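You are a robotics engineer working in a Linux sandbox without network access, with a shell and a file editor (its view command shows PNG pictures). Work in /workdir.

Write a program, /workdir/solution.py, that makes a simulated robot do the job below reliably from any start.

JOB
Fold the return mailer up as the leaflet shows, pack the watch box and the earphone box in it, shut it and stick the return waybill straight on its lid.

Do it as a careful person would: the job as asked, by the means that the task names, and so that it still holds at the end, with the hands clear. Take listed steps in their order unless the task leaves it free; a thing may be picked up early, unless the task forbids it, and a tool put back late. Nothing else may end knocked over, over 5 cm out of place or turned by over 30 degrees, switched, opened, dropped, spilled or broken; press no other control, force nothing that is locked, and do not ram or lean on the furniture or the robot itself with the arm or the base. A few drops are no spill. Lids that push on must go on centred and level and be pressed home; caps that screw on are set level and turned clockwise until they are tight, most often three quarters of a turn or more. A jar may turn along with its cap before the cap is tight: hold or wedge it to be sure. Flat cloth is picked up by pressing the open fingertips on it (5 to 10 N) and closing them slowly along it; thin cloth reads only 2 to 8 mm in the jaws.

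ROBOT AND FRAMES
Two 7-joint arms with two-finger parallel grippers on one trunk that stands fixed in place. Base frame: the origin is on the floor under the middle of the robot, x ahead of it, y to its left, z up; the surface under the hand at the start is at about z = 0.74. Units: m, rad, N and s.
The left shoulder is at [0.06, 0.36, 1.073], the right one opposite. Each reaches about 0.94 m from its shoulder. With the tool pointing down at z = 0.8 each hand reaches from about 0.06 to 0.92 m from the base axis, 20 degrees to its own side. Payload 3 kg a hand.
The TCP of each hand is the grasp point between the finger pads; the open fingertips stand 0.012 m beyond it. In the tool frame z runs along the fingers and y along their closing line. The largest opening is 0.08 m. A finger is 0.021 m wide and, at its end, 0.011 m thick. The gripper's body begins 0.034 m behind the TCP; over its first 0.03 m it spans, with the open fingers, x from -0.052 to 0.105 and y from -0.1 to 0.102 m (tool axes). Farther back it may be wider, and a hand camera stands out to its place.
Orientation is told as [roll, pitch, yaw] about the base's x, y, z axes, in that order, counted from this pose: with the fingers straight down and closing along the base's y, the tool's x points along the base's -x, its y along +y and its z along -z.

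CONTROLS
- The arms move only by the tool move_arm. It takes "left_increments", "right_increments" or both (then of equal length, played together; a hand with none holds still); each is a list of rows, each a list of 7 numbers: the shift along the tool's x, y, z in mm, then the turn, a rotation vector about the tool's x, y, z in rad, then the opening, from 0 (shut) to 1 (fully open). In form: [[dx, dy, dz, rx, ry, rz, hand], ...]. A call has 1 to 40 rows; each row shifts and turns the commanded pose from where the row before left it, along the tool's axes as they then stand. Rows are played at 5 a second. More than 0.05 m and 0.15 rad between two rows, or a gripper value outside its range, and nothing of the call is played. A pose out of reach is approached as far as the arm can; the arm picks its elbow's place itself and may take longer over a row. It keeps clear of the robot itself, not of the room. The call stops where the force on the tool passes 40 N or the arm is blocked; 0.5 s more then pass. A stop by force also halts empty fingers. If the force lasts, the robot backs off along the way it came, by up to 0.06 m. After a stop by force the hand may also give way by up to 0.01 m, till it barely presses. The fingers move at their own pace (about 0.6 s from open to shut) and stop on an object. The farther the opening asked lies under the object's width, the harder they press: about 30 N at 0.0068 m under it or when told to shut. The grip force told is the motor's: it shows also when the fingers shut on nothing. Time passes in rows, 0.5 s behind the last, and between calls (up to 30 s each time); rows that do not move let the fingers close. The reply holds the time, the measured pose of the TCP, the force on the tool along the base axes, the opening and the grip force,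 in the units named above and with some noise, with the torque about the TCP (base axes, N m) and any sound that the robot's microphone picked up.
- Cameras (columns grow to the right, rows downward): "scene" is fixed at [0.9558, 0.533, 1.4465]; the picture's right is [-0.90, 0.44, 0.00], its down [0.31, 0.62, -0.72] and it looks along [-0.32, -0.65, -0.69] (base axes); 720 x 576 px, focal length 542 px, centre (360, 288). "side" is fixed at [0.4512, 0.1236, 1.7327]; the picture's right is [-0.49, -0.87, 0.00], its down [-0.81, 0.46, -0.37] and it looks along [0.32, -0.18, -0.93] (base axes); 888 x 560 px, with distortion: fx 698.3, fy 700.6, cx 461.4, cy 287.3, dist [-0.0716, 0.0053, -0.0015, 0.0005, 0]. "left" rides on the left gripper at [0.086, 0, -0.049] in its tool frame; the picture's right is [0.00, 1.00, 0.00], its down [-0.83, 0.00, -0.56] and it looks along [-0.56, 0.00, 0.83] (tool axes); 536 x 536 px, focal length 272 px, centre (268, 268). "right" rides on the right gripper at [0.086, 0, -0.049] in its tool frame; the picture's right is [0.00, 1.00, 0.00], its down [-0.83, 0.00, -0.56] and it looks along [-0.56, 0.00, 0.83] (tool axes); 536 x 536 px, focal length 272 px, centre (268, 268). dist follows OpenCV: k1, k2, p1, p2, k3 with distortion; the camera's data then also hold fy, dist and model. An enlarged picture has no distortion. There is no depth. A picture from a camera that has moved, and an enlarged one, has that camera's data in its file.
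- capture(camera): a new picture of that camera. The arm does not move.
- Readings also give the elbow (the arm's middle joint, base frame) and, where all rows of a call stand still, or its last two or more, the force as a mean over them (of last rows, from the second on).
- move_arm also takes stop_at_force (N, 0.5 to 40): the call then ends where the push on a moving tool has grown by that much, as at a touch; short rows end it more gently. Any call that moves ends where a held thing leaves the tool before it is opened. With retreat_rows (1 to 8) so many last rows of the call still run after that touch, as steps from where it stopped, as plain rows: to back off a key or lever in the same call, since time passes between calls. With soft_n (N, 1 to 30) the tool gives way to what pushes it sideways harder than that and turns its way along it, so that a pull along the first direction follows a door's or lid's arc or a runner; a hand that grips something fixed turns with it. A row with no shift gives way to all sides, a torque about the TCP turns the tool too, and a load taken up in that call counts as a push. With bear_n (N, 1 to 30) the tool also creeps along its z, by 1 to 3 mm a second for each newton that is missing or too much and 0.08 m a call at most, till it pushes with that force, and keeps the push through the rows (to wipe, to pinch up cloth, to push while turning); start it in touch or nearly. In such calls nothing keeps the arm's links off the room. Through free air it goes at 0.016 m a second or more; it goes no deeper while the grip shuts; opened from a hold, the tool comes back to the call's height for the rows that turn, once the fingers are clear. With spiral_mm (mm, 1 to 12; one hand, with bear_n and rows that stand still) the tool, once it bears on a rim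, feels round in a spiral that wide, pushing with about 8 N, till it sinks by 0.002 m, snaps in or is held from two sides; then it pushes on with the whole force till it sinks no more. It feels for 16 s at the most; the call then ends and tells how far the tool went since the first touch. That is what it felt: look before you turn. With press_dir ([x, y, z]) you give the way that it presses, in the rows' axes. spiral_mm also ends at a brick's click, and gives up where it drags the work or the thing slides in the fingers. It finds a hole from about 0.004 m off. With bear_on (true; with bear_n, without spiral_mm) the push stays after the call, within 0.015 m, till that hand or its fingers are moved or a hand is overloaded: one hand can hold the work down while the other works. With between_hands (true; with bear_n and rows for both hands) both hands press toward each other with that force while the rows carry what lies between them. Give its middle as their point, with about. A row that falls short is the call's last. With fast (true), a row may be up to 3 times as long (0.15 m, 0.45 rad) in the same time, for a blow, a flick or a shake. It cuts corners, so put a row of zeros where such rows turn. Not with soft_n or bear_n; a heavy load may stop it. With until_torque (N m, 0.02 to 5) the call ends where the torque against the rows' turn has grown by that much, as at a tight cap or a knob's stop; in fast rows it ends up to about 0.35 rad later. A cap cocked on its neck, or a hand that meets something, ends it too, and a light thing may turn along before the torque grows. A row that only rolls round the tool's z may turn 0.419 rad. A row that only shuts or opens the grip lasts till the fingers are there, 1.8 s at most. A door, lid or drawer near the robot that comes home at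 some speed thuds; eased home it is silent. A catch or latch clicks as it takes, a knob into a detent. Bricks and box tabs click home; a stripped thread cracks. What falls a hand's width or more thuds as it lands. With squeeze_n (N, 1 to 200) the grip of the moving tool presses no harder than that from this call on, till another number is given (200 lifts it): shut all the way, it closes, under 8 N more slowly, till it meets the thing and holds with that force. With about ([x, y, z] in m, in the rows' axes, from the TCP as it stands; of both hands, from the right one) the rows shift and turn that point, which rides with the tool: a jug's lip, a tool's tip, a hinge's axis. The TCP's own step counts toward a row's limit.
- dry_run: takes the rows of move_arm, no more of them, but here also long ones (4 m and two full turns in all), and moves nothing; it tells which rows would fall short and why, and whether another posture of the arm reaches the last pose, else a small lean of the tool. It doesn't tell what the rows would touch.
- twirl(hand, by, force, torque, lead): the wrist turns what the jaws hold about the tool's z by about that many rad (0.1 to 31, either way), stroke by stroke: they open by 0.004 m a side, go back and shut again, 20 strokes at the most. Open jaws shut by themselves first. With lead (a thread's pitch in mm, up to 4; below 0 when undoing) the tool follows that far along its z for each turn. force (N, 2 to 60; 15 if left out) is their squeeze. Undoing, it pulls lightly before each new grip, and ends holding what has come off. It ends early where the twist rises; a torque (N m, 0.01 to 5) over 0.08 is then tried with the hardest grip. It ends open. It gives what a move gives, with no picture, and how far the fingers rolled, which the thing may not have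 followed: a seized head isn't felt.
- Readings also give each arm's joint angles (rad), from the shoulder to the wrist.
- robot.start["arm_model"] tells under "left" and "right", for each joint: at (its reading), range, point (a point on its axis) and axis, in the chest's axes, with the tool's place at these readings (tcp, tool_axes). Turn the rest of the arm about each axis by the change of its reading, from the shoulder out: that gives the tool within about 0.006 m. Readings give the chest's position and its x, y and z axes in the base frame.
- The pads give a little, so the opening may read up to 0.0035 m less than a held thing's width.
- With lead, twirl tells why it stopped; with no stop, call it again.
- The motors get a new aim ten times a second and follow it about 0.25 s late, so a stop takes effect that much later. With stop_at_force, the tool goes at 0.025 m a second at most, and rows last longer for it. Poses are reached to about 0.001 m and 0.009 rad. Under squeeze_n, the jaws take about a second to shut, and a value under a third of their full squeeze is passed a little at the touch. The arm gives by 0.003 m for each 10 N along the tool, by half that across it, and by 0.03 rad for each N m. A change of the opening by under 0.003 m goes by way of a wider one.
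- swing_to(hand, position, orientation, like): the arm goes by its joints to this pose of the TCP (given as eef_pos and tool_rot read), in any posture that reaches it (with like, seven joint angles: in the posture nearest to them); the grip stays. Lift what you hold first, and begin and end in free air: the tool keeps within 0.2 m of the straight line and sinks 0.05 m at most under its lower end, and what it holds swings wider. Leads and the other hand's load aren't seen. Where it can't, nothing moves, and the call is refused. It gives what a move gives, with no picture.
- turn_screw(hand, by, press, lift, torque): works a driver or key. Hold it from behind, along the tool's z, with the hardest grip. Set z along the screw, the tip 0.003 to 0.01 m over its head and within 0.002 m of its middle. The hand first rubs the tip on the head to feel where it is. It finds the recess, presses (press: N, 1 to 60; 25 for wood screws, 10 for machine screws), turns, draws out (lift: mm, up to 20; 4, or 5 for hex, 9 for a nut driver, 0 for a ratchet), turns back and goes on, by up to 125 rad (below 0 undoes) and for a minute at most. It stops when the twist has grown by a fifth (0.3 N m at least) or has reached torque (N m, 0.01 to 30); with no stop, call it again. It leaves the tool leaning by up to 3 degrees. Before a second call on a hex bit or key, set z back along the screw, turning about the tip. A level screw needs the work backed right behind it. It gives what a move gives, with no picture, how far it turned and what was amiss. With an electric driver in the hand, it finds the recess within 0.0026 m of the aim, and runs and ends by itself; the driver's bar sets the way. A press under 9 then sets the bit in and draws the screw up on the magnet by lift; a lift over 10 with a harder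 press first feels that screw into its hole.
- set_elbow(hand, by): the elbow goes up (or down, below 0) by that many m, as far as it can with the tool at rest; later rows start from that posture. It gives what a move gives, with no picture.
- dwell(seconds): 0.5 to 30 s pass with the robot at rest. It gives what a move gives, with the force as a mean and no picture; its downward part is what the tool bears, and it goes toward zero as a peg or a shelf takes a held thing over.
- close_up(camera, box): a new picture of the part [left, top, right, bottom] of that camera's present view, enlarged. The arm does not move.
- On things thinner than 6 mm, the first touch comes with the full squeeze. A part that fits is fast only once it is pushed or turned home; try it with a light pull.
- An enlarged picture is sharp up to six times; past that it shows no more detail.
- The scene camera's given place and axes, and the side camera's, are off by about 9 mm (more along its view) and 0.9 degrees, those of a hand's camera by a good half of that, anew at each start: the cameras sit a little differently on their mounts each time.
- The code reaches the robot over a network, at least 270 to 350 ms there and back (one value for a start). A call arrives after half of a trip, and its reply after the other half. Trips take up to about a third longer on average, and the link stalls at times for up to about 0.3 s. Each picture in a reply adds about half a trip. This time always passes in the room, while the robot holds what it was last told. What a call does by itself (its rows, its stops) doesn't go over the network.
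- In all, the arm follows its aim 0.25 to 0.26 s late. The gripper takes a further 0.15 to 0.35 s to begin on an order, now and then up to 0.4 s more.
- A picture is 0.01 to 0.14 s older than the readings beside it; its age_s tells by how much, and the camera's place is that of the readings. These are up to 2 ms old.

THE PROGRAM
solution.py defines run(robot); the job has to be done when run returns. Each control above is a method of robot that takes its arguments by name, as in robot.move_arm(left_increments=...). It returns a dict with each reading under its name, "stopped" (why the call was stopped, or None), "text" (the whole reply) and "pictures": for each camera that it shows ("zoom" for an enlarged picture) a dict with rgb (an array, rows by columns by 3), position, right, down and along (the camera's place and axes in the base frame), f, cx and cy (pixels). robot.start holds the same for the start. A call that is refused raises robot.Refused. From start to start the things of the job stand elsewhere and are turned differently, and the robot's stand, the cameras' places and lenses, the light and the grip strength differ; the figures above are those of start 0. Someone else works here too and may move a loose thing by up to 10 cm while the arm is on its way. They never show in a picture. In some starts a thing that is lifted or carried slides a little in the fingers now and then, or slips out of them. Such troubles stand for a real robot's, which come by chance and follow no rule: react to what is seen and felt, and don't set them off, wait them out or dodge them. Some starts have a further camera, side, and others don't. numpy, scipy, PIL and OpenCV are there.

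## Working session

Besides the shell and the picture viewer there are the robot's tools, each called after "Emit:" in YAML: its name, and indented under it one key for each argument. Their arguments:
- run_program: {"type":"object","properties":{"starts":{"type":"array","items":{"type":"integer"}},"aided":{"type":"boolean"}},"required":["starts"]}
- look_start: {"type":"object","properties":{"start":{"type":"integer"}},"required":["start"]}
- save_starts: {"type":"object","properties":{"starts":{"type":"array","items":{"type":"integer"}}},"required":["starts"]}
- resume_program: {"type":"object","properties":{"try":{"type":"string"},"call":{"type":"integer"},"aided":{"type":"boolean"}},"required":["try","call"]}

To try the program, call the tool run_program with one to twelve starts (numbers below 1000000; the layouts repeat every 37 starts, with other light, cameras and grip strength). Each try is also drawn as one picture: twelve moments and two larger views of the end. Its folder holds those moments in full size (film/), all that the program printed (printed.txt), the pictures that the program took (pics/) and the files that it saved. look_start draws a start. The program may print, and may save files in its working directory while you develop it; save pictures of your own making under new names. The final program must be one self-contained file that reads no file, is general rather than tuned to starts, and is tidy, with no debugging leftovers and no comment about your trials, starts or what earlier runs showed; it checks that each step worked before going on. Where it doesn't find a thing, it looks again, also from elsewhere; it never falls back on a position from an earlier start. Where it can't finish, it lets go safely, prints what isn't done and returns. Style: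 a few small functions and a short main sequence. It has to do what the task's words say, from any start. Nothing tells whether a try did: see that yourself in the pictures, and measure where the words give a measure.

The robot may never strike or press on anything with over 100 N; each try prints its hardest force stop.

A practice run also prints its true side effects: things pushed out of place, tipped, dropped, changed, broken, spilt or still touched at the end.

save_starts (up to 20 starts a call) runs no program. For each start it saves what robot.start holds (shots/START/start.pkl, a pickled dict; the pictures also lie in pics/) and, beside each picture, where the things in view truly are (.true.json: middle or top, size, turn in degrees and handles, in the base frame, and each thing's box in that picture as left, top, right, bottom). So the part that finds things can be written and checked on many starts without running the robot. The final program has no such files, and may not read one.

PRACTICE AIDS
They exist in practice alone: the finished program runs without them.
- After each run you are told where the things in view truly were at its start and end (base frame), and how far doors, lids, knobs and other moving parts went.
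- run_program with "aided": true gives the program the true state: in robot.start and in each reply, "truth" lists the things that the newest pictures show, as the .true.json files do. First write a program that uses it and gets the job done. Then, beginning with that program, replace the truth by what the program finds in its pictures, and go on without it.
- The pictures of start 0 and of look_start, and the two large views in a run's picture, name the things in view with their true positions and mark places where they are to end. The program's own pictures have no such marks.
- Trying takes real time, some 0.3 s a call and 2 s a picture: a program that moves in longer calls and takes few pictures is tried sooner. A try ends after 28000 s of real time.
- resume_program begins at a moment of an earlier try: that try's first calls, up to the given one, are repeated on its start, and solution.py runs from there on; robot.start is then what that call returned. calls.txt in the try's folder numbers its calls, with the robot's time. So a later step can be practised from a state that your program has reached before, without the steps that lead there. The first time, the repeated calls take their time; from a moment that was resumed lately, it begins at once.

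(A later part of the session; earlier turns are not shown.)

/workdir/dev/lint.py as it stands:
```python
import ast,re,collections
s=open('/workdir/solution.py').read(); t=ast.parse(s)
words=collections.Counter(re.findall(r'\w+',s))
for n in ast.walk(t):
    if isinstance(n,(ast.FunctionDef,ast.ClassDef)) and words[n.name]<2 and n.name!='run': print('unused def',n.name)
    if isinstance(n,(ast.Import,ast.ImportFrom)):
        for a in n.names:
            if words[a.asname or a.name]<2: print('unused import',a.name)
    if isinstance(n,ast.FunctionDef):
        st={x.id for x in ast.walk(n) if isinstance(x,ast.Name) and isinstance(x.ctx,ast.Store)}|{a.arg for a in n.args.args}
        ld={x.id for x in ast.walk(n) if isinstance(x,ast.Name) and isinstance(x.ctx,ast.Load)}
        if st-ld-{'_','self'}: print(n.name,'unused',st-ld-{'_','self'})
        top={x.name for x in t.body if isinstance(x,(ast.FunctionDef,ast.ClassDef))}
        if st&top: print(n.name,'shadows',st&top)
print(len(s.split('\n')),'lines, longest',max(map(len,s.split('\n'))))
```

```bash
cd /workdir && ./mk final=1 && python3 dev/lint.py; cp solution.py bak/final_080.py; cp -r src bak/src_080; wc -l solution.py; diff bak/final_072.py solution.py; ls runs | sed 's/.*start//' | sort -nu | tr '\n' ' '
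```

```text
1540 lines, longest 120
1539 solution.py
496c496
<         super().__init__(sheet.name, (sheet.colour[0], 'card', 'table'), sheet.size, **state)
---
>         super().__init__(sheet.name, ('shaded white', 'card', 'table'), sheet.size, **state)
557c557,558
<                       'white': grey & (bright > -0.1), 'dark': clear & (bright < -0.3)}
---
>                       'white': grey & (bright > -0.1), 'dark': clear & (bright < -0.3),
>                       'shaded white': (np.hypot(red - 0.12, blue - 0.135) < 0.095) & clear & (bright > -0.65)}
1284,1285c1285,1286
<     clear = job.mailer.frame.point((-60, -90, 200))
<     bot.move({LEFT: [stay(4, box.size[1] + 8), straight(path[2][0], 6), straight(clear)]})
---
>     bot.escape(LEFT, [stay(4, box.size[1] + 8), straight(path[2][0], 6)])
>     bot.move({LEFT: [straight(job.mailer.frame.point((-60, -90, 200)))]})
1390c1391
<     """Lay the waybill down far end first and slide out. The amendment makes up for how it sits in the jaws."""
---
>     """Lay the waybill down far end first, slide out and shut again; amended for how it sits in the jaws."""
1395,1396c1396,1398
<     down = [held(SLOPE + 6, 45), held(SLOPE + 6, 0, rows=6)] + [held(angle, 1) for angle in np.linspace(SLOPE, 0, 8)]
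<     return down + [stay(3), held(0, 1, 14, 4), held(0, 4, 14, 3, 8), held(0, 5, 14, 10, 45), held(0, 80, 24, 5, 70)]
---
>     down = [held(SLOPE + 6, 45), held(SLOPE + 6, 0, rows=6)] + [held(angle, 3) for angle in np.linspace(SLOPE, 0, 8)]
>     away = [held(0, 3, 14, 4), stay(4), held(0, 5, 14, 3, 8), held(0, 5, 14, 10, 45), held(0, 80, 24, 5, 70)]
>     return down + [stay(3)] + away + [stay(6, 0)]
1400,1401c1402,1403
<     """The left hand's way to press on the waybill's far end, leaning clear of the right hand."""
<     gap, points = 80 * (azimuth == 0), ((-190, 95, 130), (-18, 38, 76), (-18, 38, 61))
---
>     """The left hand's way to press on the waybill's far half, leaning clear of the right hand."""
>     gap, points = 80 * (azimuth == 0), ((-190, 95, 130), (-18, 26, 78), (-18, 26, 61))
1406a1409,1410
>     def swung(angle):
>         return {'x': 51 * sin(angle), 'y': 51 * cos(angle) - 2, 'yaw': -angle}
1408c1412
<     x, y, z = bot.aim[LEFT][0] - (35, 220, 70)
---
>     x, y, z = bot.aim[LEFT][0] - (35, 190, 125)
1410c1414
<     label = Pinched(job.waybill, Frame(x, y, 0, z=z, pitch=-60), x=51 * sin(50), y=51 * cos(50) - 2, yaw=-50)
---
>     label = Pinched(job.waybill, Frame(x, y, 0, z=z, pitch=-60), **swung(50))
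1411a1416
>     label.state.update(min(map(swung, range(-10, 91, 10)), key=match.cost))
1418c1423
<     bot.move({RIGHT: [straight(np.array([x + 30, y - 110, z]))]})
---
>     bot.move({RIGHT: [straight(np.array([x + 30, y - 140, z + 55]))]})
1423,1426c1428,1429
< def stick_waybill(job):
<     """Peel the waybill off and lay it on the lid. The other hand pins it while the glued finger slides out."""
<     if job.waybill.state['z'] != FEEDER:
<         return
---
> def peel_waybill(job):
>     """Take the waybill off the feeder with the right hand; gives the azimuth at which that holds it."""
1433c1436
<     job.load[RIGHT] = peel[:-3:-1] + [peel[-4]] + peel[-5::-1]
---
>     job.load[RIGHT] = peel[:-3:-1] + peel[-4::-1]
1435,1438c1438,1445
<     lay = bring(job, RIGHT, partial(lay_path, azimuth=azimuth, amend=inspect_waybill(job)), 190)
<     bot.move({RIGHT: lay[:-4]})
<     job.load.clear()
<     job.waybill.state['z'] = 66
---
>     return azimuth
> 
> 
> def lay_waybill(job, azimuth):
>     """Lay the held waybill on the lid. The other hand pins it while the glued finger slides out."""
>     bot, lay = job.bot, bring(job, RIGHT, partial(lay_path, azimuth=azimuth, amend=inspect_waybill(job)), 190)
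>     bot.move({RIGHT: lay[:-6]})
>     way_back = job.load.pop(RIGHT)
1441c1448
<     bot.escape(RIGHT, lay[-4:])
---
>     bot.escape(RIGHT, lay[-6:])
1442a1450,1468
>     job.load[RIGHT] = way_back
> 
> 
> def stick_waybill(job):
>     """Peel the waybill off and lay it on the lid; lay it again if it has come away with the finger."""
>     if on_lid(job):
>         return
>     azimuth = peel_waybill(job)
>     for _ in range(3):
>         lay_waybill(job, azimuth)
>         if on_lid(job):
>             job.load.clear()
>             return
>     raise Trouble('the waybill does not stay on the lid')
> 
> 
> def on_lid(job):
>     """The waybill as the pictures show it on the lid, or None."""
>     return seen_at(job, job.waybill, find(job, job.mailer).moved((0, 0, 66)), range(-30, 31, 10))
1447,1448c1473
<     lid = find(job, job.mailer).moved((0, 0, 66))
<     label = seen_at(job, job.waybill, lid, range(-30, 31, 10))
---
>     label, lid = on_lid(job), job.mailer.frame
1487c1512
<     yield 'laying the waybill on the lid', stick_waybill, None
---
>     yield 'laying the waybill on the lid', stick_waybill, on_lid
0 1 2 3 4 5 6 7 8 9 11 12 14 15 16 17 20 21 22 23 24 26 28 30 31 32 34 35 36 37 43 71 72 121 124 125 128 129 130 133 134 136 138 140 144 
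```

Emit:
run_program:
  starts: [148,149,150,153,155,157,163,174,175,180,182,183]

```text
start 148: the program ran to its end; ended at 1350 s after 537 calls; force stops 1, the hardest at 40 N; side effects: none; picture: runs/080_start148/film.png
truly, at the start (base frame, m): return mailer middle [0.68, -0.09, 0.741], turned 127.0 degrees; watch box middle [0.6, 0.166, 0.749], turned 156.0 degrees; return mailer inside top [0.677, -0.092, 0.743], turned 127.0 degrees; earphone box middle [0.859, 0.243, 0.749], turned -158.0 degrees; return waybill middle [0.744, -0.408, 0.815], turned -79.0 degrees; return mailer left lid wing middle [0.599, -0.293, 0.741], turned to 0.0 degrees (shut 90.0, open 0.0); return mailer tuck flap middle [0.461, -0.252, 0.741], turned to -0.0 degrees (shut 90.0, open 0.0); return mailer lid middle [0.532, -0.199, 0.741], turned to -0.0 degrees (shut 90.0, open 0.0); return mailer left back ear middle [0.682, -0.246, 0.741], turned to 0.0 degrees (shut 90.0, open 0.0); return mailer right inner wall middle [0.558, 0.075, 0.741], turned to 0.0 degrees (shut 90.0, open 0.0); return mailer back wall middle [0.605, -0.145, 0.741], turned to -0.0 degrees (shut 90.0, open 0.0); return mailer right front ear middle [0.678, 0.067, 0.741], turned to -0.0 degrees (shut 90.0, open 0.0); return mailer right wall top middle [0.579, 0.047, 0.741], turned to 0.0 degrees (shut 90.0, open 0.0); label feeder middle [0.776, -0.402, 0.777], turned -79.0 degrees; return mailer right outer wall middle [0.599, 0.019, 0.741], turned to 0.0 degrees (shut 90.0, open 0.0); lock lead middle [0.618, -0.534, 0.743]
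truly, at the end (base frame, m): return mailer middle [0.529, -0.126, 0.741], turned -90.0 degrees; return waybill middle [0.529, -0.128, 0.804], turned -91.0 degrees; lock lead middle [0.618, -0.534, 0.743]; return mailer right wall top middle [0.529, -0.226, 0.805], turned to 89.2 degrees (shut 90.0, open 0.0); return mailer left wall top middle [0.528, -0.026, 0.805], turned to 79.9 degrees (shut 90.0, open 0.0); label feeder middle [0.776, -0.402, 0.777], turned -79.0 degrees; barrel plug middle [0.734, -0.51, 0.746], turned -90.0 degrees; return mailer right outer wall middle [0.529, -0.229, 0.773], turned to 89.6 degrees (shut 90.0, open 0.0); return mailer left outer wall middle [0.528, -0.022, 0.773], turned to 89.6 degrees (shut 90.0, open 0.0); return mailer right inner wall middle [0.529, -0.222, 0.774], turned to 90.1 degrees (shut 90.0, open 0.0); return mailer left inner wall middle [0.528, -0.029, 0.775], turned to 99.3 degrees (shut 90.0, open 0.0); return mailer left lid wing middle [0.529, -0.038, 0.779], turned to 101.1 degrees (shut 90.0, open 0.0); lock lead middle [0.618, -0.63, 0.743]; barrel plug middle [0.734, -0.557, 0.746], turned -90.0 degrees; barrel plug middle [0.734, -0.606, 0.746], turned -90.0 degrees; barrel plug middle [0.734, -0.653, 0.746], turned -90.0 degrees
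truly, parts that move: return mailer left lid wing turns from 90 (shut) to 0 (open) degrees: 0 at the start, -0.8 to 172 on the way, 101.1 at the end; return mailer tuck flap turns from 90 (shut) to 0 (open) degrees: -0 at the start, -0 to 111.8 on the way, 88.2 at the end; return mailer lid turns from 90 (shut) to 0 (open) degrees: -0 at the start, -2.2 to 91.3 on the way, 91.3 at the end; return mailer left back ear turns from 90 (shut) to 0 (open) degrees: 0 at the start, -13.9 to 148.4 on the way, 89.5 at the end; return mailer right inner wall turns from 90 (shut) to 0 (open) degrees: 0 at the start, 0 to 108.8 on the way, 90.1 at the end; return mailer back wall turns from 90 (shut) to 0 (open) degrees: -0 at the start, -0.1 to 142.6 on the way, 90.9 at the end; return mailer right front ear turns from 90 (shut) to 0 (open) degrees: -0 at the start, -0.7 to 90 on the way, 89.5 at the end; return mailer right wall top turns from 90 (shut) to 0 (open) degrees: 0 at the start, -0.2 to 94.2 on the way, 89.2 at the end
raising the front wall: stopped in row 9 (right hand): the force on the tool passed its limit at 40 N (the readings are from after the stop); the commanded pose is now the measured one

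start 149: the program ran to its end; ended at 1208 s after 504 calls; force stops 0; side effects: none; picture: runs/080_start149/film.png
truly, at the start (base frame, m): return mailer middle [0.477, 0.107, 0.741], turned -94.0 degrees; watch box middle [0.553, 0.363, 0.749], turned 151.0 degrees; return mailer inside top [0.481, 0.107, 0.743], turned -94.0 degrees; earphone box middle [0.801, 0.32, 0.749], turned -166.0 degrees; return waybill middle [0.514, -0.309, 0.815], turned -57.0 degrees; return mailer right lid wing middle [0.654, -0.02, 0.742], turned to 0.0 degrees (shut 90.0, open 0.0); return mailer left inner wall middle [0.49, 0.311, 0.741], turned to 0.0 degrees (shut 90.0, open 0.0); return mailer left wall top middle [0.488, 0.277, 0.741], turned to 0.0 degrees (shut 90.0, open 0.0); return mailer left outer wall middle [0.486, 0.242, 0.741], turned to 0.0 degrees (shut 90.0, open 0.0); return mailer right back ear middle [0.56, -0.026, 0.741], turned to 0.0 degrees (shut 90.0, open 0.0); return mailer left front ear middle [0.394, 0.24, 0.741], turned to -0.0 degrees (shut 90.0, open 0.0); label feeder middle [0.541, -0.292, 0.777], turned -57.0 degrees; return mailer left back ear middle [0.577, 0.229, 0.741], turned to 0.0 degrees (shut 90.0, open 0.0); return mailer right inner wall middle [0.464, -0.096, 0.742], turned to 0.0 degrees (shut 90.0, open 0.0); return mailer right wall top middle [0.466, -0.062, 0.742], turned to 0.0 degrees (shut 90.0, open 0.0); return mailer right outer wall middle [0.468, -0.027, 0.742], turned to 0.0 degrees (shut 90.0, open 0.0)
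truly, at the end (base frame, m): return mailer middle [0.508, -0.006, 0.741], turned -91.0 degrees; return waybill middle [0.508, -0.004, 0.804], turned -90.0 degrees; label feeder middle [0.541, -0.292, 0.777], turned -57.0 degrees; barrel plug middle [0.634, -0.41, 0.746], turned -90.0 degrees; lock lead middle [0.518, -0.434, 0.743]; return mailer left wall top middle [0.51, 0.094, 0.805], turned to 80.6 degrees (shut 90.0, open 0.0); return mailer right wall top middle [0.506, -0.106, 0.805], turned to 81.2 degrees (shut 90.0, open 0.0); barrel plug middle [0.634, -0.457, 0.746], turned -90.0 degrees; return mailer left outer wall middle [0.51, 0.097, 0.773], turned to 89.6 degrees (shut 90.0, open 0.0); return mailer right outer wall middle [0.506, -0.11, 0.773], turned to 89.6 degrees (shut 90.0, open 0.0); return mailer left inner wall middle [0.51, 0.09, 0.775], turned to 98.7 degrees (shut 90.0, open 0.0); return mailer right inner wall middle [0.506, -0.103, 0.775], turned to 98.1 degrees (shut 90.0, open 0.0); return mailer right lid wing middle [0.507, -0.098, 0.779], turned to 90.9 degrees (shut 90.0, open 0.0); return mailer left lid wing middle [0.51, 0.081, 0.779], turned to 102.6 degrees (shut 90.0, open 0.0); return mailer left front ear middle [0.473, 0.095, 0.774], turned to 89.5 degrees (shut 90.0, open 0.0); barrel plug middle [0.634, -0.506, 0.746], turned -90.0 degrees
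truly, parts that move: return mailer right lid wing turns from 90 (shut) to 0 (open) degrees: 0 at the start, -1.4 to 172 on the way, 90.9 at the end; return mailer left inner wall turns from 90 (shut) to 0 (open) degrees: 0 at the start, 0 to 109.9 on the way, 98.7 at the end; return mailer left wall top turns from 90 (shut) to 0 (open) degrees: 0 at the start, -0.3 to 88.9 on the way, 80.6 at the end; return mailer left outer wall turns from 90 (shut) to 0 (open) degrees: 0 at the start, -1 to 90.1 on the way, 89.6 at the end; return mailer right back ear turns from 90 (shut) to 0 (open) degrees: 0 at the start, -17 to 153.9 on the way, 89.6 at the end; return mailer left front ear turns from 90 (shut) to 0 (open) degrees: -0 at the start, -1.4 to 89.7 on the way, 89.5 at the end; return mailer left back ear turns from 90 (shut) to 0 (open) degrees: 0 at the start, -17 to 152.4 on the way, 89.5 at the end; return mailer right inner wall turns from 90 (shut) to 0 (open) degrees: 0 at the start, 0 to 110.1 on the way, 98.1 at the end
packing the earphone box: the earphone box has been moved
packing the watch box: stopped in row 11 (left hand): the held thing left the tool; the commanded pose is now the measured one

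start 150: the program ran to its end; ended at 1383 s after 578 calls; force stops 0; side effects: none; picture: runs/080_start150/film.png
truly, at the start (base frame, m): return mailer middle [0.473, 0.023, 0.741], turned -97.0 degrees; watch box middle [0.385, 0.329, 0.749], turned 9.0 degrees; return mailer inside top [0.477, 0.023, 0.743], turned -97.0 degrees; earphone box middle [0.608, 0.309, 0.749], turned -155.0 degrees; return waybill middle [0.398, -0.351, 0.815], turned -68.0 degrees; return mailer left inner wall middle [0.497, 0.226, 0.741], turned to 0.0 degrees (shut 90.0, open 0.0); return mailer left wall top middle [0.493, 0.192, 0.741], turned to 0.0 degrees (shut 90.0, open 0.0); return mailer left outer wall middle [0.489, 0.157, 0.741], turned to 0.0 degrees (shut 90.0, open 0.0); return mailer right lid wing middle [0.643, -0.114, 0.741], turned to 0.0 degrees (shut 90.0, open 0.0); return mailer left back ear middle [0.579, 0.139, 0.741], turned to 0.0 degrees (shut 90.0, open 0.0); return mailer right back ear middle [0.549, -0.114, 0.741], turned to 0.0 degrees (shut 90.0, open 0.0); return mailer left front ear middle [0.397, 0.16, 0.741], turned to -0.0 degrees (shut 90.0, open 0.0); return mailer left lid wing middle [0.671, 0.116, 0.741], turned to 0.0 degrees (shut 90.0, open 0.0); return mailer lid middle [0.656, 0.001, 0.741], turned to -0.0 degrees (shut 90.0, open 0.0); return mailer right wall top middle [0.453, -0.146, 0.741], turned to 0.0 degrees (shut 90.0, open 0.0); return mailer right outer wall middle [0.457, -0.111, 0.741], turned to 0.0 degrees (shut 90.0, open 0.0)
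truly, at the end (base frame, m): return mailer middle [0.471, -0.029, 0.741], turned -88.0 degrees; return waybill middle [0.476, -0.029, 0.804], turned -89.0 degrees; label feeder middle [0.427, -0.339, 0.777], turned -68.0 degrees; barrel plug middle [0.534, -0.46, 0.746], turned -90.0 degrees; return mailer left wall top middle [0.468, 0.071, 0.805], turned to 80.4 degrees (shut 90.0, open 0.0); return mailer right wall top middle [0.475, -0.129, 0.805], turned to 81.9 degrees (shut 90.0, open 0.0); barrel plug middle [0.534, -0.507, 0.746], turned -90.0 degrees; lock lead middle [0.419, -0.484, 0.743]; return mailer left outer wall middle [0.468, 0.075, 0.773], turned to 89.6 degrees (shut 90.0, open 0.0); return mailer right outer wall middle [0.475, -0.132, 0.773], turned to 89.6 degrees (shut 90.0, open 0.0); return mailer left inner wall middle [0.468, 0.067, 0.775], turned to 98.9 degrees (shut 90.0, open 0.0); return mailer right inner wall middle [0.475, -0.125, 0.774], turned to 97.4 degrees (shut 90.0, open 0.0); return mailer right lid wing middle [0.475, -0.12, 0.779], turned to 91.1 degrees (shut 90.0, open 0.0); barrel plug middle [0.534, -0.556, 0.746], turned -90.0 degrees; barrel plug middle [0.534, -0.603, 0.746], turned -90.0 degrees; lock lead middle [0.419, -0.58, 0.743]
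truly, parts that move: return mailer left inner wall turns from 90 (shut) to 0 (open) degrees: 0 at the start, 0 to 108.5 on the way, 98.9 at the end; return mailer left wall top turns from 90 (shut) to 0 (open) degrees: 0 at the start, -0.4 to 92.5 on the way, 80.4 at the end; return mailer left outer wall turns from 90 (shut) to 0 (open) degrees: 0 at the start, -1.5 to 90.4 on the way, 89.6 at the end; return mailer right lid wing turns from 90 (shut) to 0 (open) degrees: 0 at the start, -1.4 to 172 on the way, 91.1 at the end; return mailer left back ear turns from 90 (shut) to 0 (open) degrees: 0 at the start, -20.3 to 152.1 on the way, 89.5 at the end; return mailer right back ear turns from 90 (shut) to 0 (open) degrees: 0 at the start, -20.3 to 155.6 on the way, 89.6 at the end; return mailer left front ear turns from 90 (shut) to 0 (open) degrees: -0 at the start, -1.1 to 90 on the way, 89.5 at the end; return mailer left lid wing turns from 90 (shut) to 0 (open) degrees: 0 at the start, -1.4 to 172 on the way, 102.7 at the end

start 153: the program ran to its end; ended at 1306 s after 545 calls; force stops 0; side effects: none; picture: runs/080_start153/film.png
truly, at the start (base frame, m): return mailer middle [0.462, -0.039, 0.741], turned -56.0 degrees; watch box middle [0.392, 0.245, 0.749], turned 0.0 degrees; return mailer inside top [0.465, -0.036, 0.743], turned -56.0 degrees; earphone box middle [0.608, 0.276, 0.749], turned -66.0 degrees; return waybill middle [0.412, -0.412, 0.815], turned -96.0 degrees; return mailer left lid wing middle [0.551, 0.161, 0.741], turned to 0.0 degrees (shut 90.0, open 0.0); return mailer left back ear middle [0.466, 0.118, 0.741], turned to 0.0 degrees (shut 90.0, open 0.0); return mailer right inner wall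 middle [0.576, -0.208, 0.741], turned to 0.0 degrees (shut 90.0, open 0.0); return mailer right wall top middle [0.557, -0.179, 0.741], turned to 0.0 degrees (shut 90.0, open 0.0); return mailer left wall top middle [0.367, 0.102, 0.741], turned to 0.0 degrees (shut 90.0, open 0.0); return mailer left outer wall middle [0.386, 0.073, 0.741], turned to 0.0 degrees (shut 90.0, open 0.0); return mailer left inner wall middle [0.347, 0.131, 0.741], turned to 0.0 degrees (shut 90.0, open 0.0); return mailer lid middle [0.615, 0.065, 0.741], turned to -0.0 degrees (shut 90.0, open 0.0); return mailer right outer wall middle [0.537, -0.151, 0.741], turned to 0.0 degrees (shut 90.0, open 0.0); return mailer back wall middle [0.539, 0.013, 0.741], turned to -0.0 degrees (shut 90.0, open 0.0); return mailer right front ear middle [0.457, -0.196, 0.741], turned to -0.0 degrees (shut 90.0, open 0.0)
truly, at the end (base frame, m): return waybill middle [0.473, -0.066, 0.804], turned -90.0 degrees; label feeder middle [0.444, -0.415, 0.777], turned -96.0 degrees; barrel plug middle [0.534, -0.51, 0.746], turned -90.0 degrees; return mailer left wall top middle [0.466, 0.035, 0.805], turned to 83.4 degrees (shut 90.0, open 0.0); return mailer right wall top middle [0.468, -0.166, 0.805], turned to 86.4 degrees (shut 90.0, open 0.0); barrel plug middle [0.534, -0.557, 0.746], turned -90.0 degrees; return mailer left outer wall middle [0.466, 0.038, 0.773], turned to 89.6 degrees (shut 90.0, open 0.0); return mailer right outer wall middle [0.468, -0.169, 0.773], turned to 89.6 degrees (shut 90.0, open 0.0); lock lead middle [0.419, -0.534, 0.743]; return mailer left inner wall middle [0.466, 0.031, 0.774], turned to 95.9 degrees (shut 90.0, open 0.0); return mailer right lid wing middle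 [0.468, -0.157, 0.779], turned to 90.8 degrees (shut 90.0, open 0.0); return mailer right inner wall middle [0.468, -0.162, 0.774], turned to 93.0 degrees (shut 90.0, open 0.0); barrel plug middle [0.534, -0.606, 0.746], turned -90.0 degrees; barrel plug middle [0.534, -0.653, 0.746], turned -90.0 degrees; lock lead middle [0.419, -0.63, 0.743]; return mailer lid middle [0.468, -0.065, 0.802], turned to 91.2 degrees (shut 90.0, open 0.0)
truly, parts that move: return mailer left lid wing turns from 90 (shut) to 0 (open) degrees: 0 at the start, -0.6 to 172 on the way, 102.8 at the end; return mailer left back ear turns from 90 (shut) to 0 (open) degrees: 0 at the start, -20.5 to 150.1 on the way, 89.5 at the end; return mailer right inner wall turns from 90 (shut) to 0 (open) degrees: 0 at the start, 0 to 110 on the way, 93 at the end; return mailer right wall top turns from 90 (shut) to 0 (open) degrees: 0 at the start, -0.1 to 96.7 on the way, 86.4 at the end; return mailer left wall top turns from 90 (shut) to 0 (open) degrees: 0 at the start, -0.4 to 90.7 on the way, 83.4 at the end; return mailer left outer wall turns from 90 (shut) to 0 (open) degrees: 0 at the start, -1.9 to 90.3 on the way, 89.6 at the end; return mailer left inner wall turns from 90 (shut) to 0 (open) degrees: 0 at the start, 0 to 108.9 on the way, 95.9 at the end; return mailer lid turns from 90 (shut) to 0 (open) degrees: -0 at the start, -3 to 91.2 on the way, 91.2 at the end

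start 155: the program ran to its end; ended at 1179 s after 480 calls; force stops 0; side effects: none; picture: runs/080_start155/film.png
truly, at the start (base frame, m): return mailer middle [0.508, -0.102, 0.741], turned -126.0 degrees; watch box middle [0.426, 0.156, 0.749], turned -12.0 degrees; return mailer inside top [0.512, -0.104, 0.743], turned -126.0 degrees; earphone box middle [0.737, 0.133, 0.749], turned -135.0 degrees; return waybill middle [0.432, -0.48, 0.815], turned -123.0 degrees; return mailer right inner wall middle [0.388, -0.267, 0.741], turned to 0.0 degrees (shut 90.0, open 0.0); return mailer right wall top middle [0.409, -0.239, 0.741], turned to 0.0 degrees (shut 90.0, open 0.0); return mailer right back ear middle [0.508, -0.259, 0.741], turned to 0.0 degrees (shut 90.0, open 0.0); return mailer right outer wall middle [0.429, -0.211, 0.741], turned to 0.0 degrees (shut 90.0, open 0.0); label feeder middle [0.459, -0.497, 0.777], turned -123.0 degrees; return mailer right lid wing middle [0.591, -0.304, 0.741], turned to 0.0 degrees (shut 90.0, open 0.0); return mailer right front ear middle [0.359, -0.151, 0.741], turned to -0.0 degrees (shut 90.0, open 0.0); return mailer back wall middle [0.584, -0.157, 0.741], turned to -0.0 degrees (shut 90.0, open 0.0); return mailer left front ear middle [0.509, 0.055, 0.741], turned to -0.0 degrees (shut 90.0, open 0.0); return mailer left inner wall middle [0.628, 0.063, 0.741], turned to 0.0 degrees (shut 90.0, open 0.0); return mailer lid middle [0.658, -0.21, 0.741], turned to -0.0 degrees (shut 90.0, open 0.0)
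truly, at the end (base frame, m): return mailer middle [0.508, -0.116, 0.741], turned -89.0 degrees; return waybill middle [0.509, -0.117, 0.804], turned -88.0 degrees; label feeder middle [0.459, -0.497, 0.777], turned -123.0 degrees; return mailer left wall top middle [0.506, -0.016, 0.805], turned to 80.7 degrees (shut 90.0, open 0.0); return mailer right wall top middle [0.51, -0.216, 0.805], turned to 80.9 degrees (shut 90.0, open 0.0); barrel plug middle [0.584, -0.61, 0.746], turned -90.0 degrees; return mailer left outer wall middle [0.506, -0.012, 0.773], turned to 89.6 degrees (shut 90.0, open 0.0); return mailer right outer wall middle [0.51, -0.219, 0.773], turned to 89.6 degrees (shut 90.0, open 0.0); return mailer left inner wall middle [0.506, -0.019, 0.775], turned to 98.6 degrees (shut 90.0, open 0.0); return mailer right lid wing middle [0.51, -0.208, 0.779], turned to 89.9 degrees (shut 90.0, open 0.0); return mailer right inner wall middle [0.51, -0.212, 0.775], turned to 98.4 degrees (shut 90.0, open 0.0); lock lead middle [0.469, -0.634, 0.743]; barrel plug middle [0.584, -0.657, 0.746], turned -90.0 degrees; barrel plug middle [0.584, -0.706, 0.746], turned -90.0 degrees; return mailer lid middle [0.509, -0.116, 0.802], turned to 91.3 degrees (shut 90.0, open 0.0); return mailer back wall middle [0.569, -0.115, 0.773], turned to 90.9 degrees (shut 90.0, open 0.0)
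truly, parts that move: return mailer right inner wall turns from 90 (shut) to 0 (open) degrees: 0 at the start, 0 to 110.7 on the way, 98.4 at the end; return mailer right wall top turns from 90 (shut) to 0 (open) degrees: 0 at the start, 0 to 92.9 on the way, 80.9 at the end; return mailer right back ear turns from 90 (shut) to 0 (open) degrees: 0 at the start, -13.5 to 158.2 on the way, 89.6 at the end; return mailer right outer wall turns from 90 (shut) to 0 (open) degrees: 0 at the start, 0 to 90.1 on the way, 89.6 at the end; return mailer right lid wing turns from 90 (shut) to 0 (open) degrees: 0 at the start, -1.5 to 172 on the way, 89.9 at the end; return mailer right front ear turns from 90 (shut) to 0 (open) degrees: -0 at the start, -0.5 to 89.7 on the way, 89.5 at the end; return mailer back wall turns from 90 (shut) to 0 (open) degrees: -0 at the start, -0 to 142.4 on the way, 90.9 at the end; return mailer left front ear turns from 90 (shut) to 0 (open) degrees: -0 at the start, -1.4 to 90 on the way, 89.5 at the end

start 157: the program ran to its end; ended at 1188 s after 475 calls; force stops 0; side effects: none; picture: runs/080_start157/film.png
truly, at the start (base frame, m): return mailer middle [0.57, -0.094, 0.741], turned -114.0 degrees; watch box middle [0.533, 0.163, 0.749], turned 2.0 degrees; return mailer inside top [0.573, -0.096, 0.743], turned -114.0 degrees; earphone box middle [0.805, 0.052, 0.749], turned 159.0 degrees; return waybill middle [0.674, -0.464, 0.815], turned -53.0 degrees; return mailer left inner wall middle [0.654, 0.092, 0.741], turned to 0.0 degrees (shut 90.0, open 0.0); return mailer left wall top middle [0.64, 0.061, 0.741], turned to 0.0 degrees (shut 90.0, open 0.0); return mailer left outer wall middle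 [0.626, 0.029, 0.741], turned to 0.0 degrees (shut 90.0, open 0.0); return mailer left front ear middle [0.539, 0.06, 0.741], turned to -0.0 degrees (shut 90.0, open 0.0); return mailer left back ear middle [0.706, -0.016, 0.741], turned to 0.0 degrees (shut 90.0, open 0.0); return mailer right inner wall middle [0.486, -0.28, 0.741], turned to 0.0 degrees (shut 90.0, open 0.0); return mailer right wall top middle [0.5, -0.249, 0.741], turned to 0.0 degrees (shut 90.0, open 0.0); label feeder middle [0.699, -0.445, 0.777], turned -53.0 degrees; return mailer right back ear middle [0.601, -0.248, 0.741], turned to 0.0 degrees (shut 90.0, open 0.0); return mailer right outer wall middle [0.514, -0.217, 0.741], turned to 0.0 degrees (shut 90.0, open 0.0); return mailer right lid wing middle [0.691, -0.276, 0.741], turned to 0.0 degrees (shut 90.0, open 0.0)
truly, at the end (base frame, m): return mailer middle [0.502, -0.105, 0.741], turned -89.0 degrees; return waybill middle [0.505, -0.105, 0.804], turned -91.0 degrees; label feeder middle [0.699, -0.445, 0.777], turned -53.0 degrees; return mailer right wall top middle [0.503, -0.206, 0.805], turned to 81.0 degrees (shut 90.0, open 0.0); return mailer left wall top middle [0.501, -0.005, 0.805], turned to 80.8 degrees (shut 90.0, open 0.0); return mailer right outer wall middle [0.503, -0.209, 0.773], turned to 89.6 degrees (shut 90.0, open 0.0); return mailer left outer wall middle [0.501, -0.002, 0.773], turned to 89.6 degrees (shut 90.0, open 0.0); return mailer right inner wall middle [0.503, -0.202, 0.775], turned to 98.3 degrees (shut 90.0, open 0.0); return mailer left inner wall middle [0.501, -0.009, 0.775], turned to 98.5 degrees (shut 90.0, open 0.0); return mailer left front ear middle [0.465, -0.006, 0.773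], turned to 89.5 degrees (shut 90.0, open 0.0); lock lead middle [0.569, -0.634, 0.743]; return mailer lid middle [0.502, -0.105, 0.802], turned to 91.1 degrees (shut 90.0, open 0.0); return mailer back wall middle [0.562, -0.105, 0.773], turned to 91.1 degrees (shut 90.0, open 0.0); lock lead middle [0.569, -0.73, 0.743]; return mailer tuck flap middle [0.443, -0.106, 0.772], turned to 88.4 degrees (shut 90.0, open 0.0); return mailer front wall middle [0.438, -0.106, 0.773], turned to 86.6 degrees (shut 90.0, open 0.0)
truly, parts that move: return mailer left inner wall turns from 90 (shut) to 0 (open) degrees: 0 at the start, 0 to 109.8 on the way, 98.5 at the end; return mailer left wall top turns from 90 (shut) to 0 (open) degrees: 0 at the start, -0.3 to 89.1 on the way, 80.8 at the end; return mailer left outer wall turns from 90 (shut) to 0 (open) degrees: 0 at the start, -1.7 to 90.4 on the way, 89.6 at the end; return mailer left front ear turns from 90 (shut) to 0 (open) degrees: -0 at the start, -1.4 to 90 on the way, 89.5 at the end; return mailer left back ear turns from 90 (shut) to 0 (open) degrees: 0 at the start, -17.8 to 151.4 on the way, 89.5 at the end; return mailer right inner wall turns from 90 (shut) to 0 (open) degrees: 0 at the start, 0 to 109.9 on the way, 98.3 at the end; return mailer right wall top turns from 90 (shut) to 0 (open) degrees: 0 at the start, 0 to 96.7 on the way, 81 at the end; return mailer right back ear turns from 90 (shut) to 0 (open) degrees: 0 at the start, -17.8 to 156.8 on the way, 89.6 at the end

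start 163: the program ran to its end; ended at 1201 s after 486 calls; force stops 0; side effects: none; picture: runs/080_start163/film.png
truly, at the start (base frame, m): return mailer middle [0.48, 0.016, 0.741], turned -106.0 degrees; watch box middle [0.405, 0.319, 0.749], turned -52.0 degrees; return mailer inside top [0.483, 0.015, 0.743], turned -106.0 degrees; earphone box middle [0.705, 0.181, 0.749], turned 102.0 degrees; return waybill middle [0.607, -0.296, 0.815], turned -107.0 degrees; return mailer right back ear middle [0.534, -0.131, 0.741], turned to 0.0 degrees (shut 90.0, open 0.0); return mailer right lid wing middle [0.627, -0.144, 0.741], turned to 0.0 degrees (shut 90.0, open 0.0); return mailer right outer wall middle [0.443, -0.114, 0.741], turned to 0.0 degrees (shut 90.0, open 0.0); return mailer right wall top middle [0.434, -0.147, 0.741], turned to 0.0 degrees (shut 90.0, open 0.0); return mailer right inner wall middle [0.425, -0.18, 0.741], turned to 0.0 degrees (shut 90.0, open 0.0); label feeder middle [0.638, -0.306, 0.777], turned -107.0 degrees; return mailer back wall middle [0.569, -0.008, 0.741], turned to -0.0 degrees (shut 90.0, open 0.0); return mailer lid middle [0.657, -0.033, 0.741], turned to -0.0 degrees (shut 90.0, open 0.0); return mailer left inner wall middle [0.534, 0.213, 0.741], turned to 0.0 degrees (shut 90.0, open 0.0); return mailer left wall top middle [0.525, 0.18, 0.741], turned to 0.0 degrees (shut 90.0, open 0.0); return mailer left back ear middle [0.602, 0.115, 0.741], turned to 0.0 degrees (shut 90.0, open 0.0)
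truly, at the end (base frame, m): return mailer middle [0.505, -0.009, 0.741], turned -91.0 degrees; return waybill middle [0.506, -0.004, 0.804], turned -88.0 degrees; label feeder middle [0.638, -0.306, 0.777], turned -107.0 degrees; return mailer right wall top middle [0.503, -0.109, 0.805], turned to 81.2 degrees (shut 90.0, open 0.0); return mailer left wall top middle [0.507, 0.091, 0.805], turned to 79.0 degrees (shut 90.0, open 0.0); lock lead middle [0.469, -0.484, 0.743]; return mailer right outer wall middle [0.503, -0.112, 0.773], turned to 89.6 degrees (shut 90.0, open 0.0); return mailer left outer wall middle [0.507, 0.095, 0.773], turned to 89.7 degrees (shut 90.0, open 0.0); return mailer right inner wall middle [0.503, -0.105, 0.775], turned to 98.1 degrees (shut 90.0, open 0.0); return mailer left inner wall middle [0.507, 0.088, 0.775], turned to 100.2 degrees (shut 90.0, open 0.0); barrel plug middle [0.584, -0.556, 0.746], turned -90.0 degrees; lock lead middle [0.469, -0.58, 0.743]; barrel plug middle [0.584, -0.603, 0.746], turned -90.0 degrees; return mailer lid middle [0.505, -0.009, 0.802], turned to 91.1 degrees (shut 90.0, open 0.0); return mailer back wall middle [0.566, -0.01, 0.773], turned to 91.1 degrees (shut 90.0, open 0.0); return mailer tuck flap middle [0.446, -0.008, 0.772], turned to 88.5 degrees (shut 90.0, open 0.0)
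truly, parts that move: return mailer right back ear turns from 90 (shut) to 0 (open) degrees: 0 at the start, -18.6 to 157.2 on the way, 89.6 at the end; return mailer right lid wing turns from 90 (shut) to 0 (open) degrees: 0 at the start, -1.5 to 172 on the way, 91.8 at the end; return mailer right outer wall turns from 90 (shut) to 0 (open) degrees: 0 at the start, 0 to 90.4 on the way, 89.6 at the end; return mailer right wall top turns from 90 (shut) to 0 (open) degrees: 0 at the start, 0 to 92.8 on the way, 81.2 at the end; return mailer right inner wall turns from 90 (shut) to 0 (open) degrees: 0 at the start, 0 to 110 on the way, 98.1 at the end; return mailer back wall turns from 90 (shut) to 0 (open) degrees: -0 at the start, -0 to 144.2 on the way, 91.1 at the end; return mailer lid turns from 90 (shut) to 0 (open) degrees: -0 at the start, -3.8 to 91.1 on the way, 91.1 at the end; return mailer left inner wall turns from 90 (shut) to 0 (open) degrees: 0 at the start, 0 to 109.8 on the way, 100.2 at the end

start 174: the program ran to its end; ended at 1116 s after 440 calls; force stops 0; side effects: none; picture: runs/080_start174/film.png
truly, at the start (base frame, m): return mailer middle [0.5, -0.155, 0.741], turned -108.0 degrees; watch box middle [0.72, 0.076, 0.749], turned 139.0 degrees; return mailer inside top [0.504, -0.156, 0.743], turned -108.0 degrees; earphone box middle [0.466, 0.127, 0.749], turned 113.0 degrees; return waybill middle [0.547, -0.521, 0.815], turned -77.0 degrees; return mailer left inner wall middle [0.564, 0.039, 0.741], turned to 0.0 degrees (shut 90.0, open 0.0); return mailer left wall top middle [0.553, 0.006, 0.741], turned to 0.0 degrees (shut 90.0, open 0.0); label feeder middle [0.579, -0.514, 0.777], turned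 -77.0 degrees; return mailer right inner wall middle [0.436, -0.349, 0.741], turned to 0.0 degrees (shut 90.0, open 0.0); return mailer right wall top middle [0.447, -0.316, 0.741], turned to 0.0 degrees (shut 90.0, open 0.0); return mailer left outer wall middle [0.542, -0.027, 0.741], turned to 0.0 degrees (shut 90.0, open 0.0); return mailer right outer wall middle [0.458, -0.283, 0.741], turned to 0.0 degrees (shut 90.0, open 0.0); return mailer right back ear middle [0.547, -0.305, 0.741], turned to 0.0 degrees (shut 90.0, open 0.0); return mailer left front ear middle [0.453, -0.005, 0.741], turned to -0.0 degrees (shut 90.0, open 0.0); return mailer left back ear middle [0.627, -0.063, 0.741], turned to 0.0 degrees (shut 90.0, open 0.0); return mailer right front ear middle [0.373, -0.247, 0.741], turned to -0.0 degrees (shut 90.0, open 0.0)
truly, at the end (base frame, m): return waybill middle [0.502, -0.128, 0.804], turned -91.0 degrees; label feeder middle [0.578, -0.514, 0.777], turned -77.0 degrees; return mailer left wall top middle [0.502, -0.028, 0.805], turned to 85.2 degrees (shut 90.0, open 0.0); return mailer right wall top middle [0.498, -0.228, 0.805], turned to 82.1 degrees (shut 90.0, open 0.0); return mailer left outer wall middle [0.502, -0.025, 0.773], turned to 89.6 degrees (shut 90.0, open 0.0); return mailer right outer wall middle [0.498, -0.232, 0.773], turned to 89.6 degrees (shut 90.0, open 0.0); barrel plug middle [0.634, -0.61, 0.746], turned -90.0 degrees; lock lead middle [0.518, -0.634, 0.743]; return mailer right lid wing middle [0.499, -0.22, 0.779], turned to 90.4 degrees (shut 90.0, open 0.0); return mailer right inner wall middle [0.499, -0.225, 0.774], turned to 97.2 degrees (shut 90.0, open 0.0); return mailer left inner wall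 middle [0.502, -0.032, 0.774], turned to 94.1 degrees (shut 90.0, open 0.0); barrel plug middle [0.634, -0.657, 0.746], turned -90.0 degrees; barrel plug middle [0.634, -0.706, 0.746], turned -90.0 degrees; return mailer lid middle [0.501, -0.128, 0.802], turned to 91.1 degrees (shut 90.0, open 0.0); lock lead middle [0.518, -0.73, 0.743]; return mailer back wall middle [0.561, -0.129, 0.773], turned to 91.1 degrees (shut 90.0, open 0.0)
truly, parts that move: return mailer left inner wall turns from 90 (shut) to 0 (open) degrees: 0 at the start, 0 to 94.1 on the way, 94.1 at the end; return mailer left wall top turns from 90 (shut) to 0 (open) degrees: 0 at the start, -0.3 to 92.6 on the way, 85.2 at the end; return mailer right inner wall turns from 90 (shut) to 0 (open) degrees: 0 at the start, 0 to 107.7 on the way, 97.2 at the end; return mailer right wall top turns from 90 (shut) to 0 (open) degrees: 0 at the start, 0 to 94.5 on the way, 82.1 at the end; return mailer left outer wall turns from 90 (shut) to 0 (open) degrees: 0 at the start, -1.1 to 90.4 on the way, 89.6 at the end; return mailer right outer wall turns from 90 (shut) to 0 (open) degrees: 0 at the start, 0 to 90.1 on the way, 89.6 at the end; return mailer right back ear turns from 90 (shut) to 0 (open) degrees: 0 at the start, -21.1 to 154.4 on the way, 89.6 at the end; return mailer left front ear turns from 90 (shut) to 0 (open) degrees: -0 at the start, -0.9 to 90.1 on the way, 89.5 at the end

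start 175: the program ran to its end; ended at 1092 s after 446 calls; force stops 0; side effects: none; picture: runs/080_start175/film.png
truly, at the start (base frame, m): return mailer middle [0.437, -0.061, 0.741], turned -91.0 degrees; watch box middle [0.523, 0.268, 0.749], turned 73.0 degrees; return mailer inside top [0.441, -0.061, 0.743], turned -91.0 degrees; earphone box middle [0.721, 0.178, 0.749], turned -1.0 degrees; return waybill middle [0.441, -0.419, 0.815], turned -56.0 degrees; return mailer left inner wall middle [0.44, 0.143, 0.741], turned to 0.0 degrees (shut 90.0, open 0.0); return mailer right back ear middle [0.526, -0.19, 0.741], turned to 0.0 degrees (shut 90.0, open 0.0); return mailer right outer wall middle [0.435, -0.196, 0.741], turned to 0.0 degrees (shut 90.0, open 0.0); return mailer left wall top middle [0.439, 0.109, 0.741], turned to 0.0 degrees (shut 90.0, open 0.0); return mailer right wall top middle [0.434, -0.231, 0.741], turned to 0.0 degrees (shut 90.0, open 0.0); return mailer right inner wall middle [0.434, -0.265, 0.741], turned to 0.0 degrees (shut 90.0, open 0.0); return mailer left back ear middle [0.53, 0.065, 0.741], turned to 0.0 degrees (shut 90.0, open 0.0); return mailer left outer wall middle [0.439, 0.074, 0.741], turned to 0.0 degrees (shut 90.0, open 0.0); return mailer right lid wing middle [0.62, -0.179, 0.741], turned to 0.0 degrees (shut 90.0, open 0.0); return mailer right front ear middle [0.343, -0.187, 0.741], turned to 0.0 degrees (shut 90.0, open 0.0); return mailer back wall middle [0.53, -0.062, 0.741], turned to -0.0 degrees (shut 90.0, open 0.0)
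truly, at the end (base frame, m): return mailer middle [0.505, -0.088, 0.741], turned -90.0 degrees; return waybill middle [0.508, -0.089, 0.804], turned -91.0 degrees; label feeder middle [0.467, -0.401, 0.777], turned -56.0 degrees; barrel plug middle [0.584, -0.51, 0.746], turned -90.0 degrees; return mailer left wall top middle [0.505, 0.012, 0.805], turned to 79.8 degrees (shut 90.0, open 0.0); return mailer right wall top middle [0.506, -0.188, 0.805], turned to 81.2 degrees (shut 90.0, open 0.0); barrel plug middle [0.584, -0.557, 0.746], turned -90.0 degrees; lock lead middle [0.469, -0.534, 0.743]; return mailer left outer wall middle [0.505, 0.016, 0.773], turned to 89.6 degrees (shut 90.0, open 0.0); return mailer right outer wall middle [0.506, -0.191, 0.773], turned to 89.6 degrees (shut 90.0, open 0.0); return mailer left inner wall middle [0.505, 0.009, 0.775], turned to 99.4 degrees (shut 90.0, open 0.0); return mailer right inner wall middle [0.506, -0.184, 0.775], turned to 98.0 degrees (shut 90.0, open 0.0); barrel plug middle [0.584, -0.606, 0.746], turned -90.0 degrees; lock lead middle [0.469, -0.63, 0.743]; barrel plug middle [0.584, -0.653, 0.746], turned -90.0 degrees; return mailer lid middle [0.506, -0.088, 0.802], turned to 91.1 degrees (shut 90.0, open 0.0)
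truly, parts that move: return mailer left inner wall turns from 90 (shut) to 0 (open) degrees: 0 at the start, 0 to 111 on the way, 99.4 at the end; return mailer right back ear turns from 90 (shut) to 0 (open) degrees: 0 at the start, -18.1 to 157.1 on the way, 89.6 at the end; return mailer right outer wall turns from 90 (shut) to 0 (open) degrees: 0 at the start, 0 to 90.3 on the way, 89.6 at the end; return mailer left wall top turns from 90 (shut) to 0 (open) degrees: 0 at the start, -0.4 to 89.1 on the way, 79.8 at the end; return mailer right wall top turns from 90 (shut) to 0 (open) degrees: 0 at the start, 0 to 96.6 on the way, 81.2 at the end; return mailer right inner wall turns from 90 (shut) to 0 (open) degrees: 0 at the start, 0 to 109.9 on the way, 98 at the end; return mailer left back ear turns from 90 (shut) to 0 (open) degrees: 0 at the start, -18.1 to 151.7 on the way, 89.5 at the end; return mailer left outer wall turns from 90 (shut) to 0 (open) degrees: 0 at the start, -1.9 to 90.4 on the way, 89.6 at the end

start 180: the program ran to its end; ended at 1226 s after 517 calls; force stops 0; side effects: none; picture: runs/080_start180/film.png
truly, at the start (base frame, m): return mailer middle [0.431, -0.061, 0.741], turned -110.0 degrees; watch box middle [0.681, 0.118, 0.749], turned 169.0 degrees; return mailer inside top [0.435, -0.062, 0.743], turned -110.0 degrees; earphone box middle [0.645, 0.223, 0.749], turned 8.0 degrees; return waybill middle [0.502, -0.434, 0.815], turned -74.0 degrees; return mailer left inner wall middle [0.499, 0.132, 0.741], turned to 0.0 degrees (shut 90.0, open 0.0); label feeder middle [0.533, -0.425, 0.777], turned -74.0 degrees; return mailer left wall top middle [0.488, 0.099, 0.741], turned to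 0.0 degrees (shut 90.0, open 0.0); return mailer right lid wing middle [0.567, -0.231, 0.741], turned to 0.0 degrees (shut 90.0, open 0.0); return mailer left outer wall middle [0.476, 0.067, 0.741], turned to 0.0 degrees (shut 90.0, open 0.0); return mailer left front ear middle [0.387, 0.09, 0.741], turned to -0.0 degrees (shut 90.0, open 0.0); return mailer right back ear middle [0.475, -0.211, 0.741], turned to 0.0 degrees (shut 90.0, open 0.0); return mailer left back ear middle [0.56, 0.029, 0.741], turned to 0.0 degrees (shut 90.0, open 0.0); return mailer lid middle [0.605, -0.122, 0.741], turned to -0.0 degrees (shut 90.0, open 0.0); return mailer tuck flap middle [0.687, -0.152, 0.741], turned to -0.0 degrees (shut 90.0, open 0.0); return mailer back wall middle [0.519, -0.092, 0.741], turned to -0.0 degrees (shut 90.0, open 0.0)
truly, at the end (base frame, m): return mailer middle [0.466, -0.127, 0.741], turned -90.0 degrees; return waybill middle [0.468, -0.128, 0.804], turned -91.0 degrees; label feeder middle [0.533, -0.425, 0.777], turned -74.0 degrees; return mailer right wall top middle [0.466, -0.227, 0.805], turned to 81.4 degrees (shut 90.0, open 0.0); return mailer left wall top middle [0.466, -0.027, 0.805], turned to 80.4 degrees (shut 90.0, open 0.0); lock lead middle [0.419, -0.584, 0.743]; return mailer right outer wall middle [0.466, -0.231, 0.773], turned to 89.6 degrees (shut 90.0, open 0.0); return mailer left outer wall middle [0.466, -0.024, 0.773], turned to 89.6 degrees (shut 90.0, open 0.0); return mailer right inner wall middle [0.466, -0.224, 0.775], turned to 97.9 degrees (shut 90.0, open 0.0); return mailer right lid wing middle [0.466, -0.219, 0.779], turned to 90.9 degrees (shut 90.0, open 0.0); return mailer left inner wall middle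 [0.466, -0.031, 0.775], turned to 98.8 degrees (shut 90.0, open 0.0); lock lead middle [0.419, -0.68, 0.743]; return mailer lid middle [0.466, -0.127, 0.802], turned to 91.3 degrees (shut 90.0, open 0.0); return mailer back wall middle [0.527, -0.127, 0.773], turned to 91.0 degrees (shut 90.0, open 0.0); barrel plug middle [0.534, -0.752, 0.746], turned -90.0 degrees; return mailer tuck flap middle [0.407, -0.127, 0.772], turned to 88.3 degrees (shut 90.0, open 0.0)
truly, parts that move: return mailer left inner wall turns from 90 (shut) to 0 (open) degrees: 0 at the start, 0 to 110.1 on the way, 98.8 at the end; return mailer left wall top turns from 90 (shut) to 0 (open) degrees: 0 at the start, -0.4 to 96.9 on the way, 80.4 at the end; return mailer right lid wing turns from 90 (shut) to 0 (open) degrees: 0 at the start, -1.5 to 172 on the way, 90.9 at the end; return mailer left outer wall turns from 90 (shut) to 0 (open) degrees: 0 at the start, -1.8 to 90.1 on the way, 89.6 at the end; return mailer left front ear turns from 90 (shut) to 0 (open) degrees: -0 at the start, -1.5 to 89.7 on the way, 89.5 at the end; return mailer right back ear turns from 90 (shut) to 0 (open) degrees: 0 at the start, -20.7 to 156.6 on the way, 89.6 at the end; return mailer left back ear turns from 90 (shut) to 0 (open) degrees: 0 at the start, -20.7 to 151.8 on the way, 89.5 at the end; return mailer lid turns from 90 (shut) to 0 (open) degrees: -0 at the start, -3 to 91.3 on the way, 91.3 at the end

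start 182: the program ran to its end; ended at 1483 s after 622 calls; force stops 3, the hardest at 45 N; side effects: none; picture: runs/080_start182/film.png
truly, at the start (base frame, m): return mailer middle [0.414, -0.026, 0.741], turned -120.0 degrees; watch box middle [0.412, 0.25, 0.749], turned 174.0 degrees; return mailer inside top [0.418, -0.028, 0.743], turned -120.0 degrees; earphone box middle [0.7, 0.208, 0.749], turned -99.0 degrees; return waybill middle [0.403, -0.361, 0.815], turned -100.0 degrees; label feeder middle [0.434, -0.366, 0.777], turned -100.0 degrees; return mailer right lid wing middle [0.517, -0.219, 0.741], turned to 0.0 degrees (shut 90.0, open 0.0); return mailer right back ear middle [0.43, -0.183, 0.741], turned to 0.0 degrees (shut 90.0, open 0.0); return mailer left inner wall middle [0.517, 0.15, 0.741], turned to 0.0 degrees (shut 90.0, open 0.0); return mailer right outer wall middle [0.346, -0.143, 0.741], turned to 0.0 degrees (shut 90.0, open 0.0); return mailer right wall top middle [0.329, -0.173, 0.741], turned to 0.0 degrees (shut 90.0, open 0.0); return mailer lid middle [0.574, -0.119, 0.741], turned to -0.0 degrees (shut 90.0, open 0.0); return mailer left wall top middle [0.499, 0.121, 0.741], turned to 0.0 degrees (shut 90.0, open 0.0); return mailer back wall middle [0.495, -0.073, 0.741], turned to -0.0 degrees (shut 90.0, open 0.0); return mailer right inner wall middle [0.312, -0.203, 0.741], turned to 0.0 degrees (shut 90.0, open 0.0); return mailer left outer wall middle [0.482, 0.09, 0.741], turned to 0.0 degrees (shut 90.0, open 0.0)
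truly, at the end (base frame, m): return waybill middle [0.477, -0.069, 0.804], turned -91.0 degrees; label feeder middle [0.434, -0.366, 0.777], turned -100.0 degrees; barrel plug middle [0.534, -0.51, 0.746], turned -90.0 degrees; return mailer left wall top middle [0.485, 0.034, 0.805], turned to 81.6 degrees (shut 90.0, open 0.0); return mailer right wall top middle [0.481, -0.167, 0.805], turned to 81.1 degrees (shut 90.0, open 0.0); barrel plug middle [0.534, -0.557, 0.746], turned -90.0 degrees; return mailer left outer wall middle [0.485, 0.037, 0.773], turned to 89.6 degrees (shut 90.0, open 0.0); return mailer right outer wall middle [0.481, -0.17, 0.773], turned to 89.6 degrees (shut 90.0, open 0.0); lock lead middle [0.419, -0.534, 0.743]; return mailer left inner wall middle [0.485, 0.03, 0.774], turned to 97.7 degrees (shut 90.0, open 0.0); return mailer right inner wall middle [0.482, -0.163, 0.775], turned to 98.2 degrees (shut 90.0, open 0.0); barrel plug middle [0.534, -0.606, 0.746], turned -90.0 degrees; barrel plug middle [0.534, -0.653, 0.746], turned -90.0 degrees; lock lead middle [0.419, -0.63, 0.743]; return mailer lid middle [0.486, -0.067, 0.802], turned to 93.7 degrees (shut 90.0, open 0.0); return mailer back wall middle [0.546, -0.068, 0.773], turned to 88.5 degrees (shut 90.0, open 0.0)
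truly, parts that move: return mailer right lid wing turns from 90 (shut) to 0 (open) degrees: 0 at the start, -1.5 to 172 on the way, 90.9 at the end; return mailer right back ear turns from 90 (shut) to 0 (open) degrees: 0 at the start, -23.7 to 158.6 on the way, 89.5 at the end; return mailer left inner wall turns from 90 (shut) to 0 (open) degrees: 0 at the start, 0 to 109.4 on the way, 97.7 at the end; return mailer right outer wall turns from 90 (shut) to 0 (open) degrees: 0 at the start, 0 to 90.4 on the way, 89.6 at the end; return mailer right wall top turns from 90 (shut) to 0 (open) degrees: 0 at the start, 0 to 95.8 on the way, 81.1 at the end; return mailer lid turns from 90 (shut) to 0 (open) degrees: -0 at the start, -3.1 to 93.7 on the way, 93.7 at the end; return mailer left wall top turns from 90 (shut) to 0 (open) degrees: 0 at the start, -0.4 to 97.7 on the way, 81.6 at the end; return mailer back wall turns from 90 (shut) to 0 (open) degrees: -0 at the start, -0 to 146.2 on the way, 88.5 at the end
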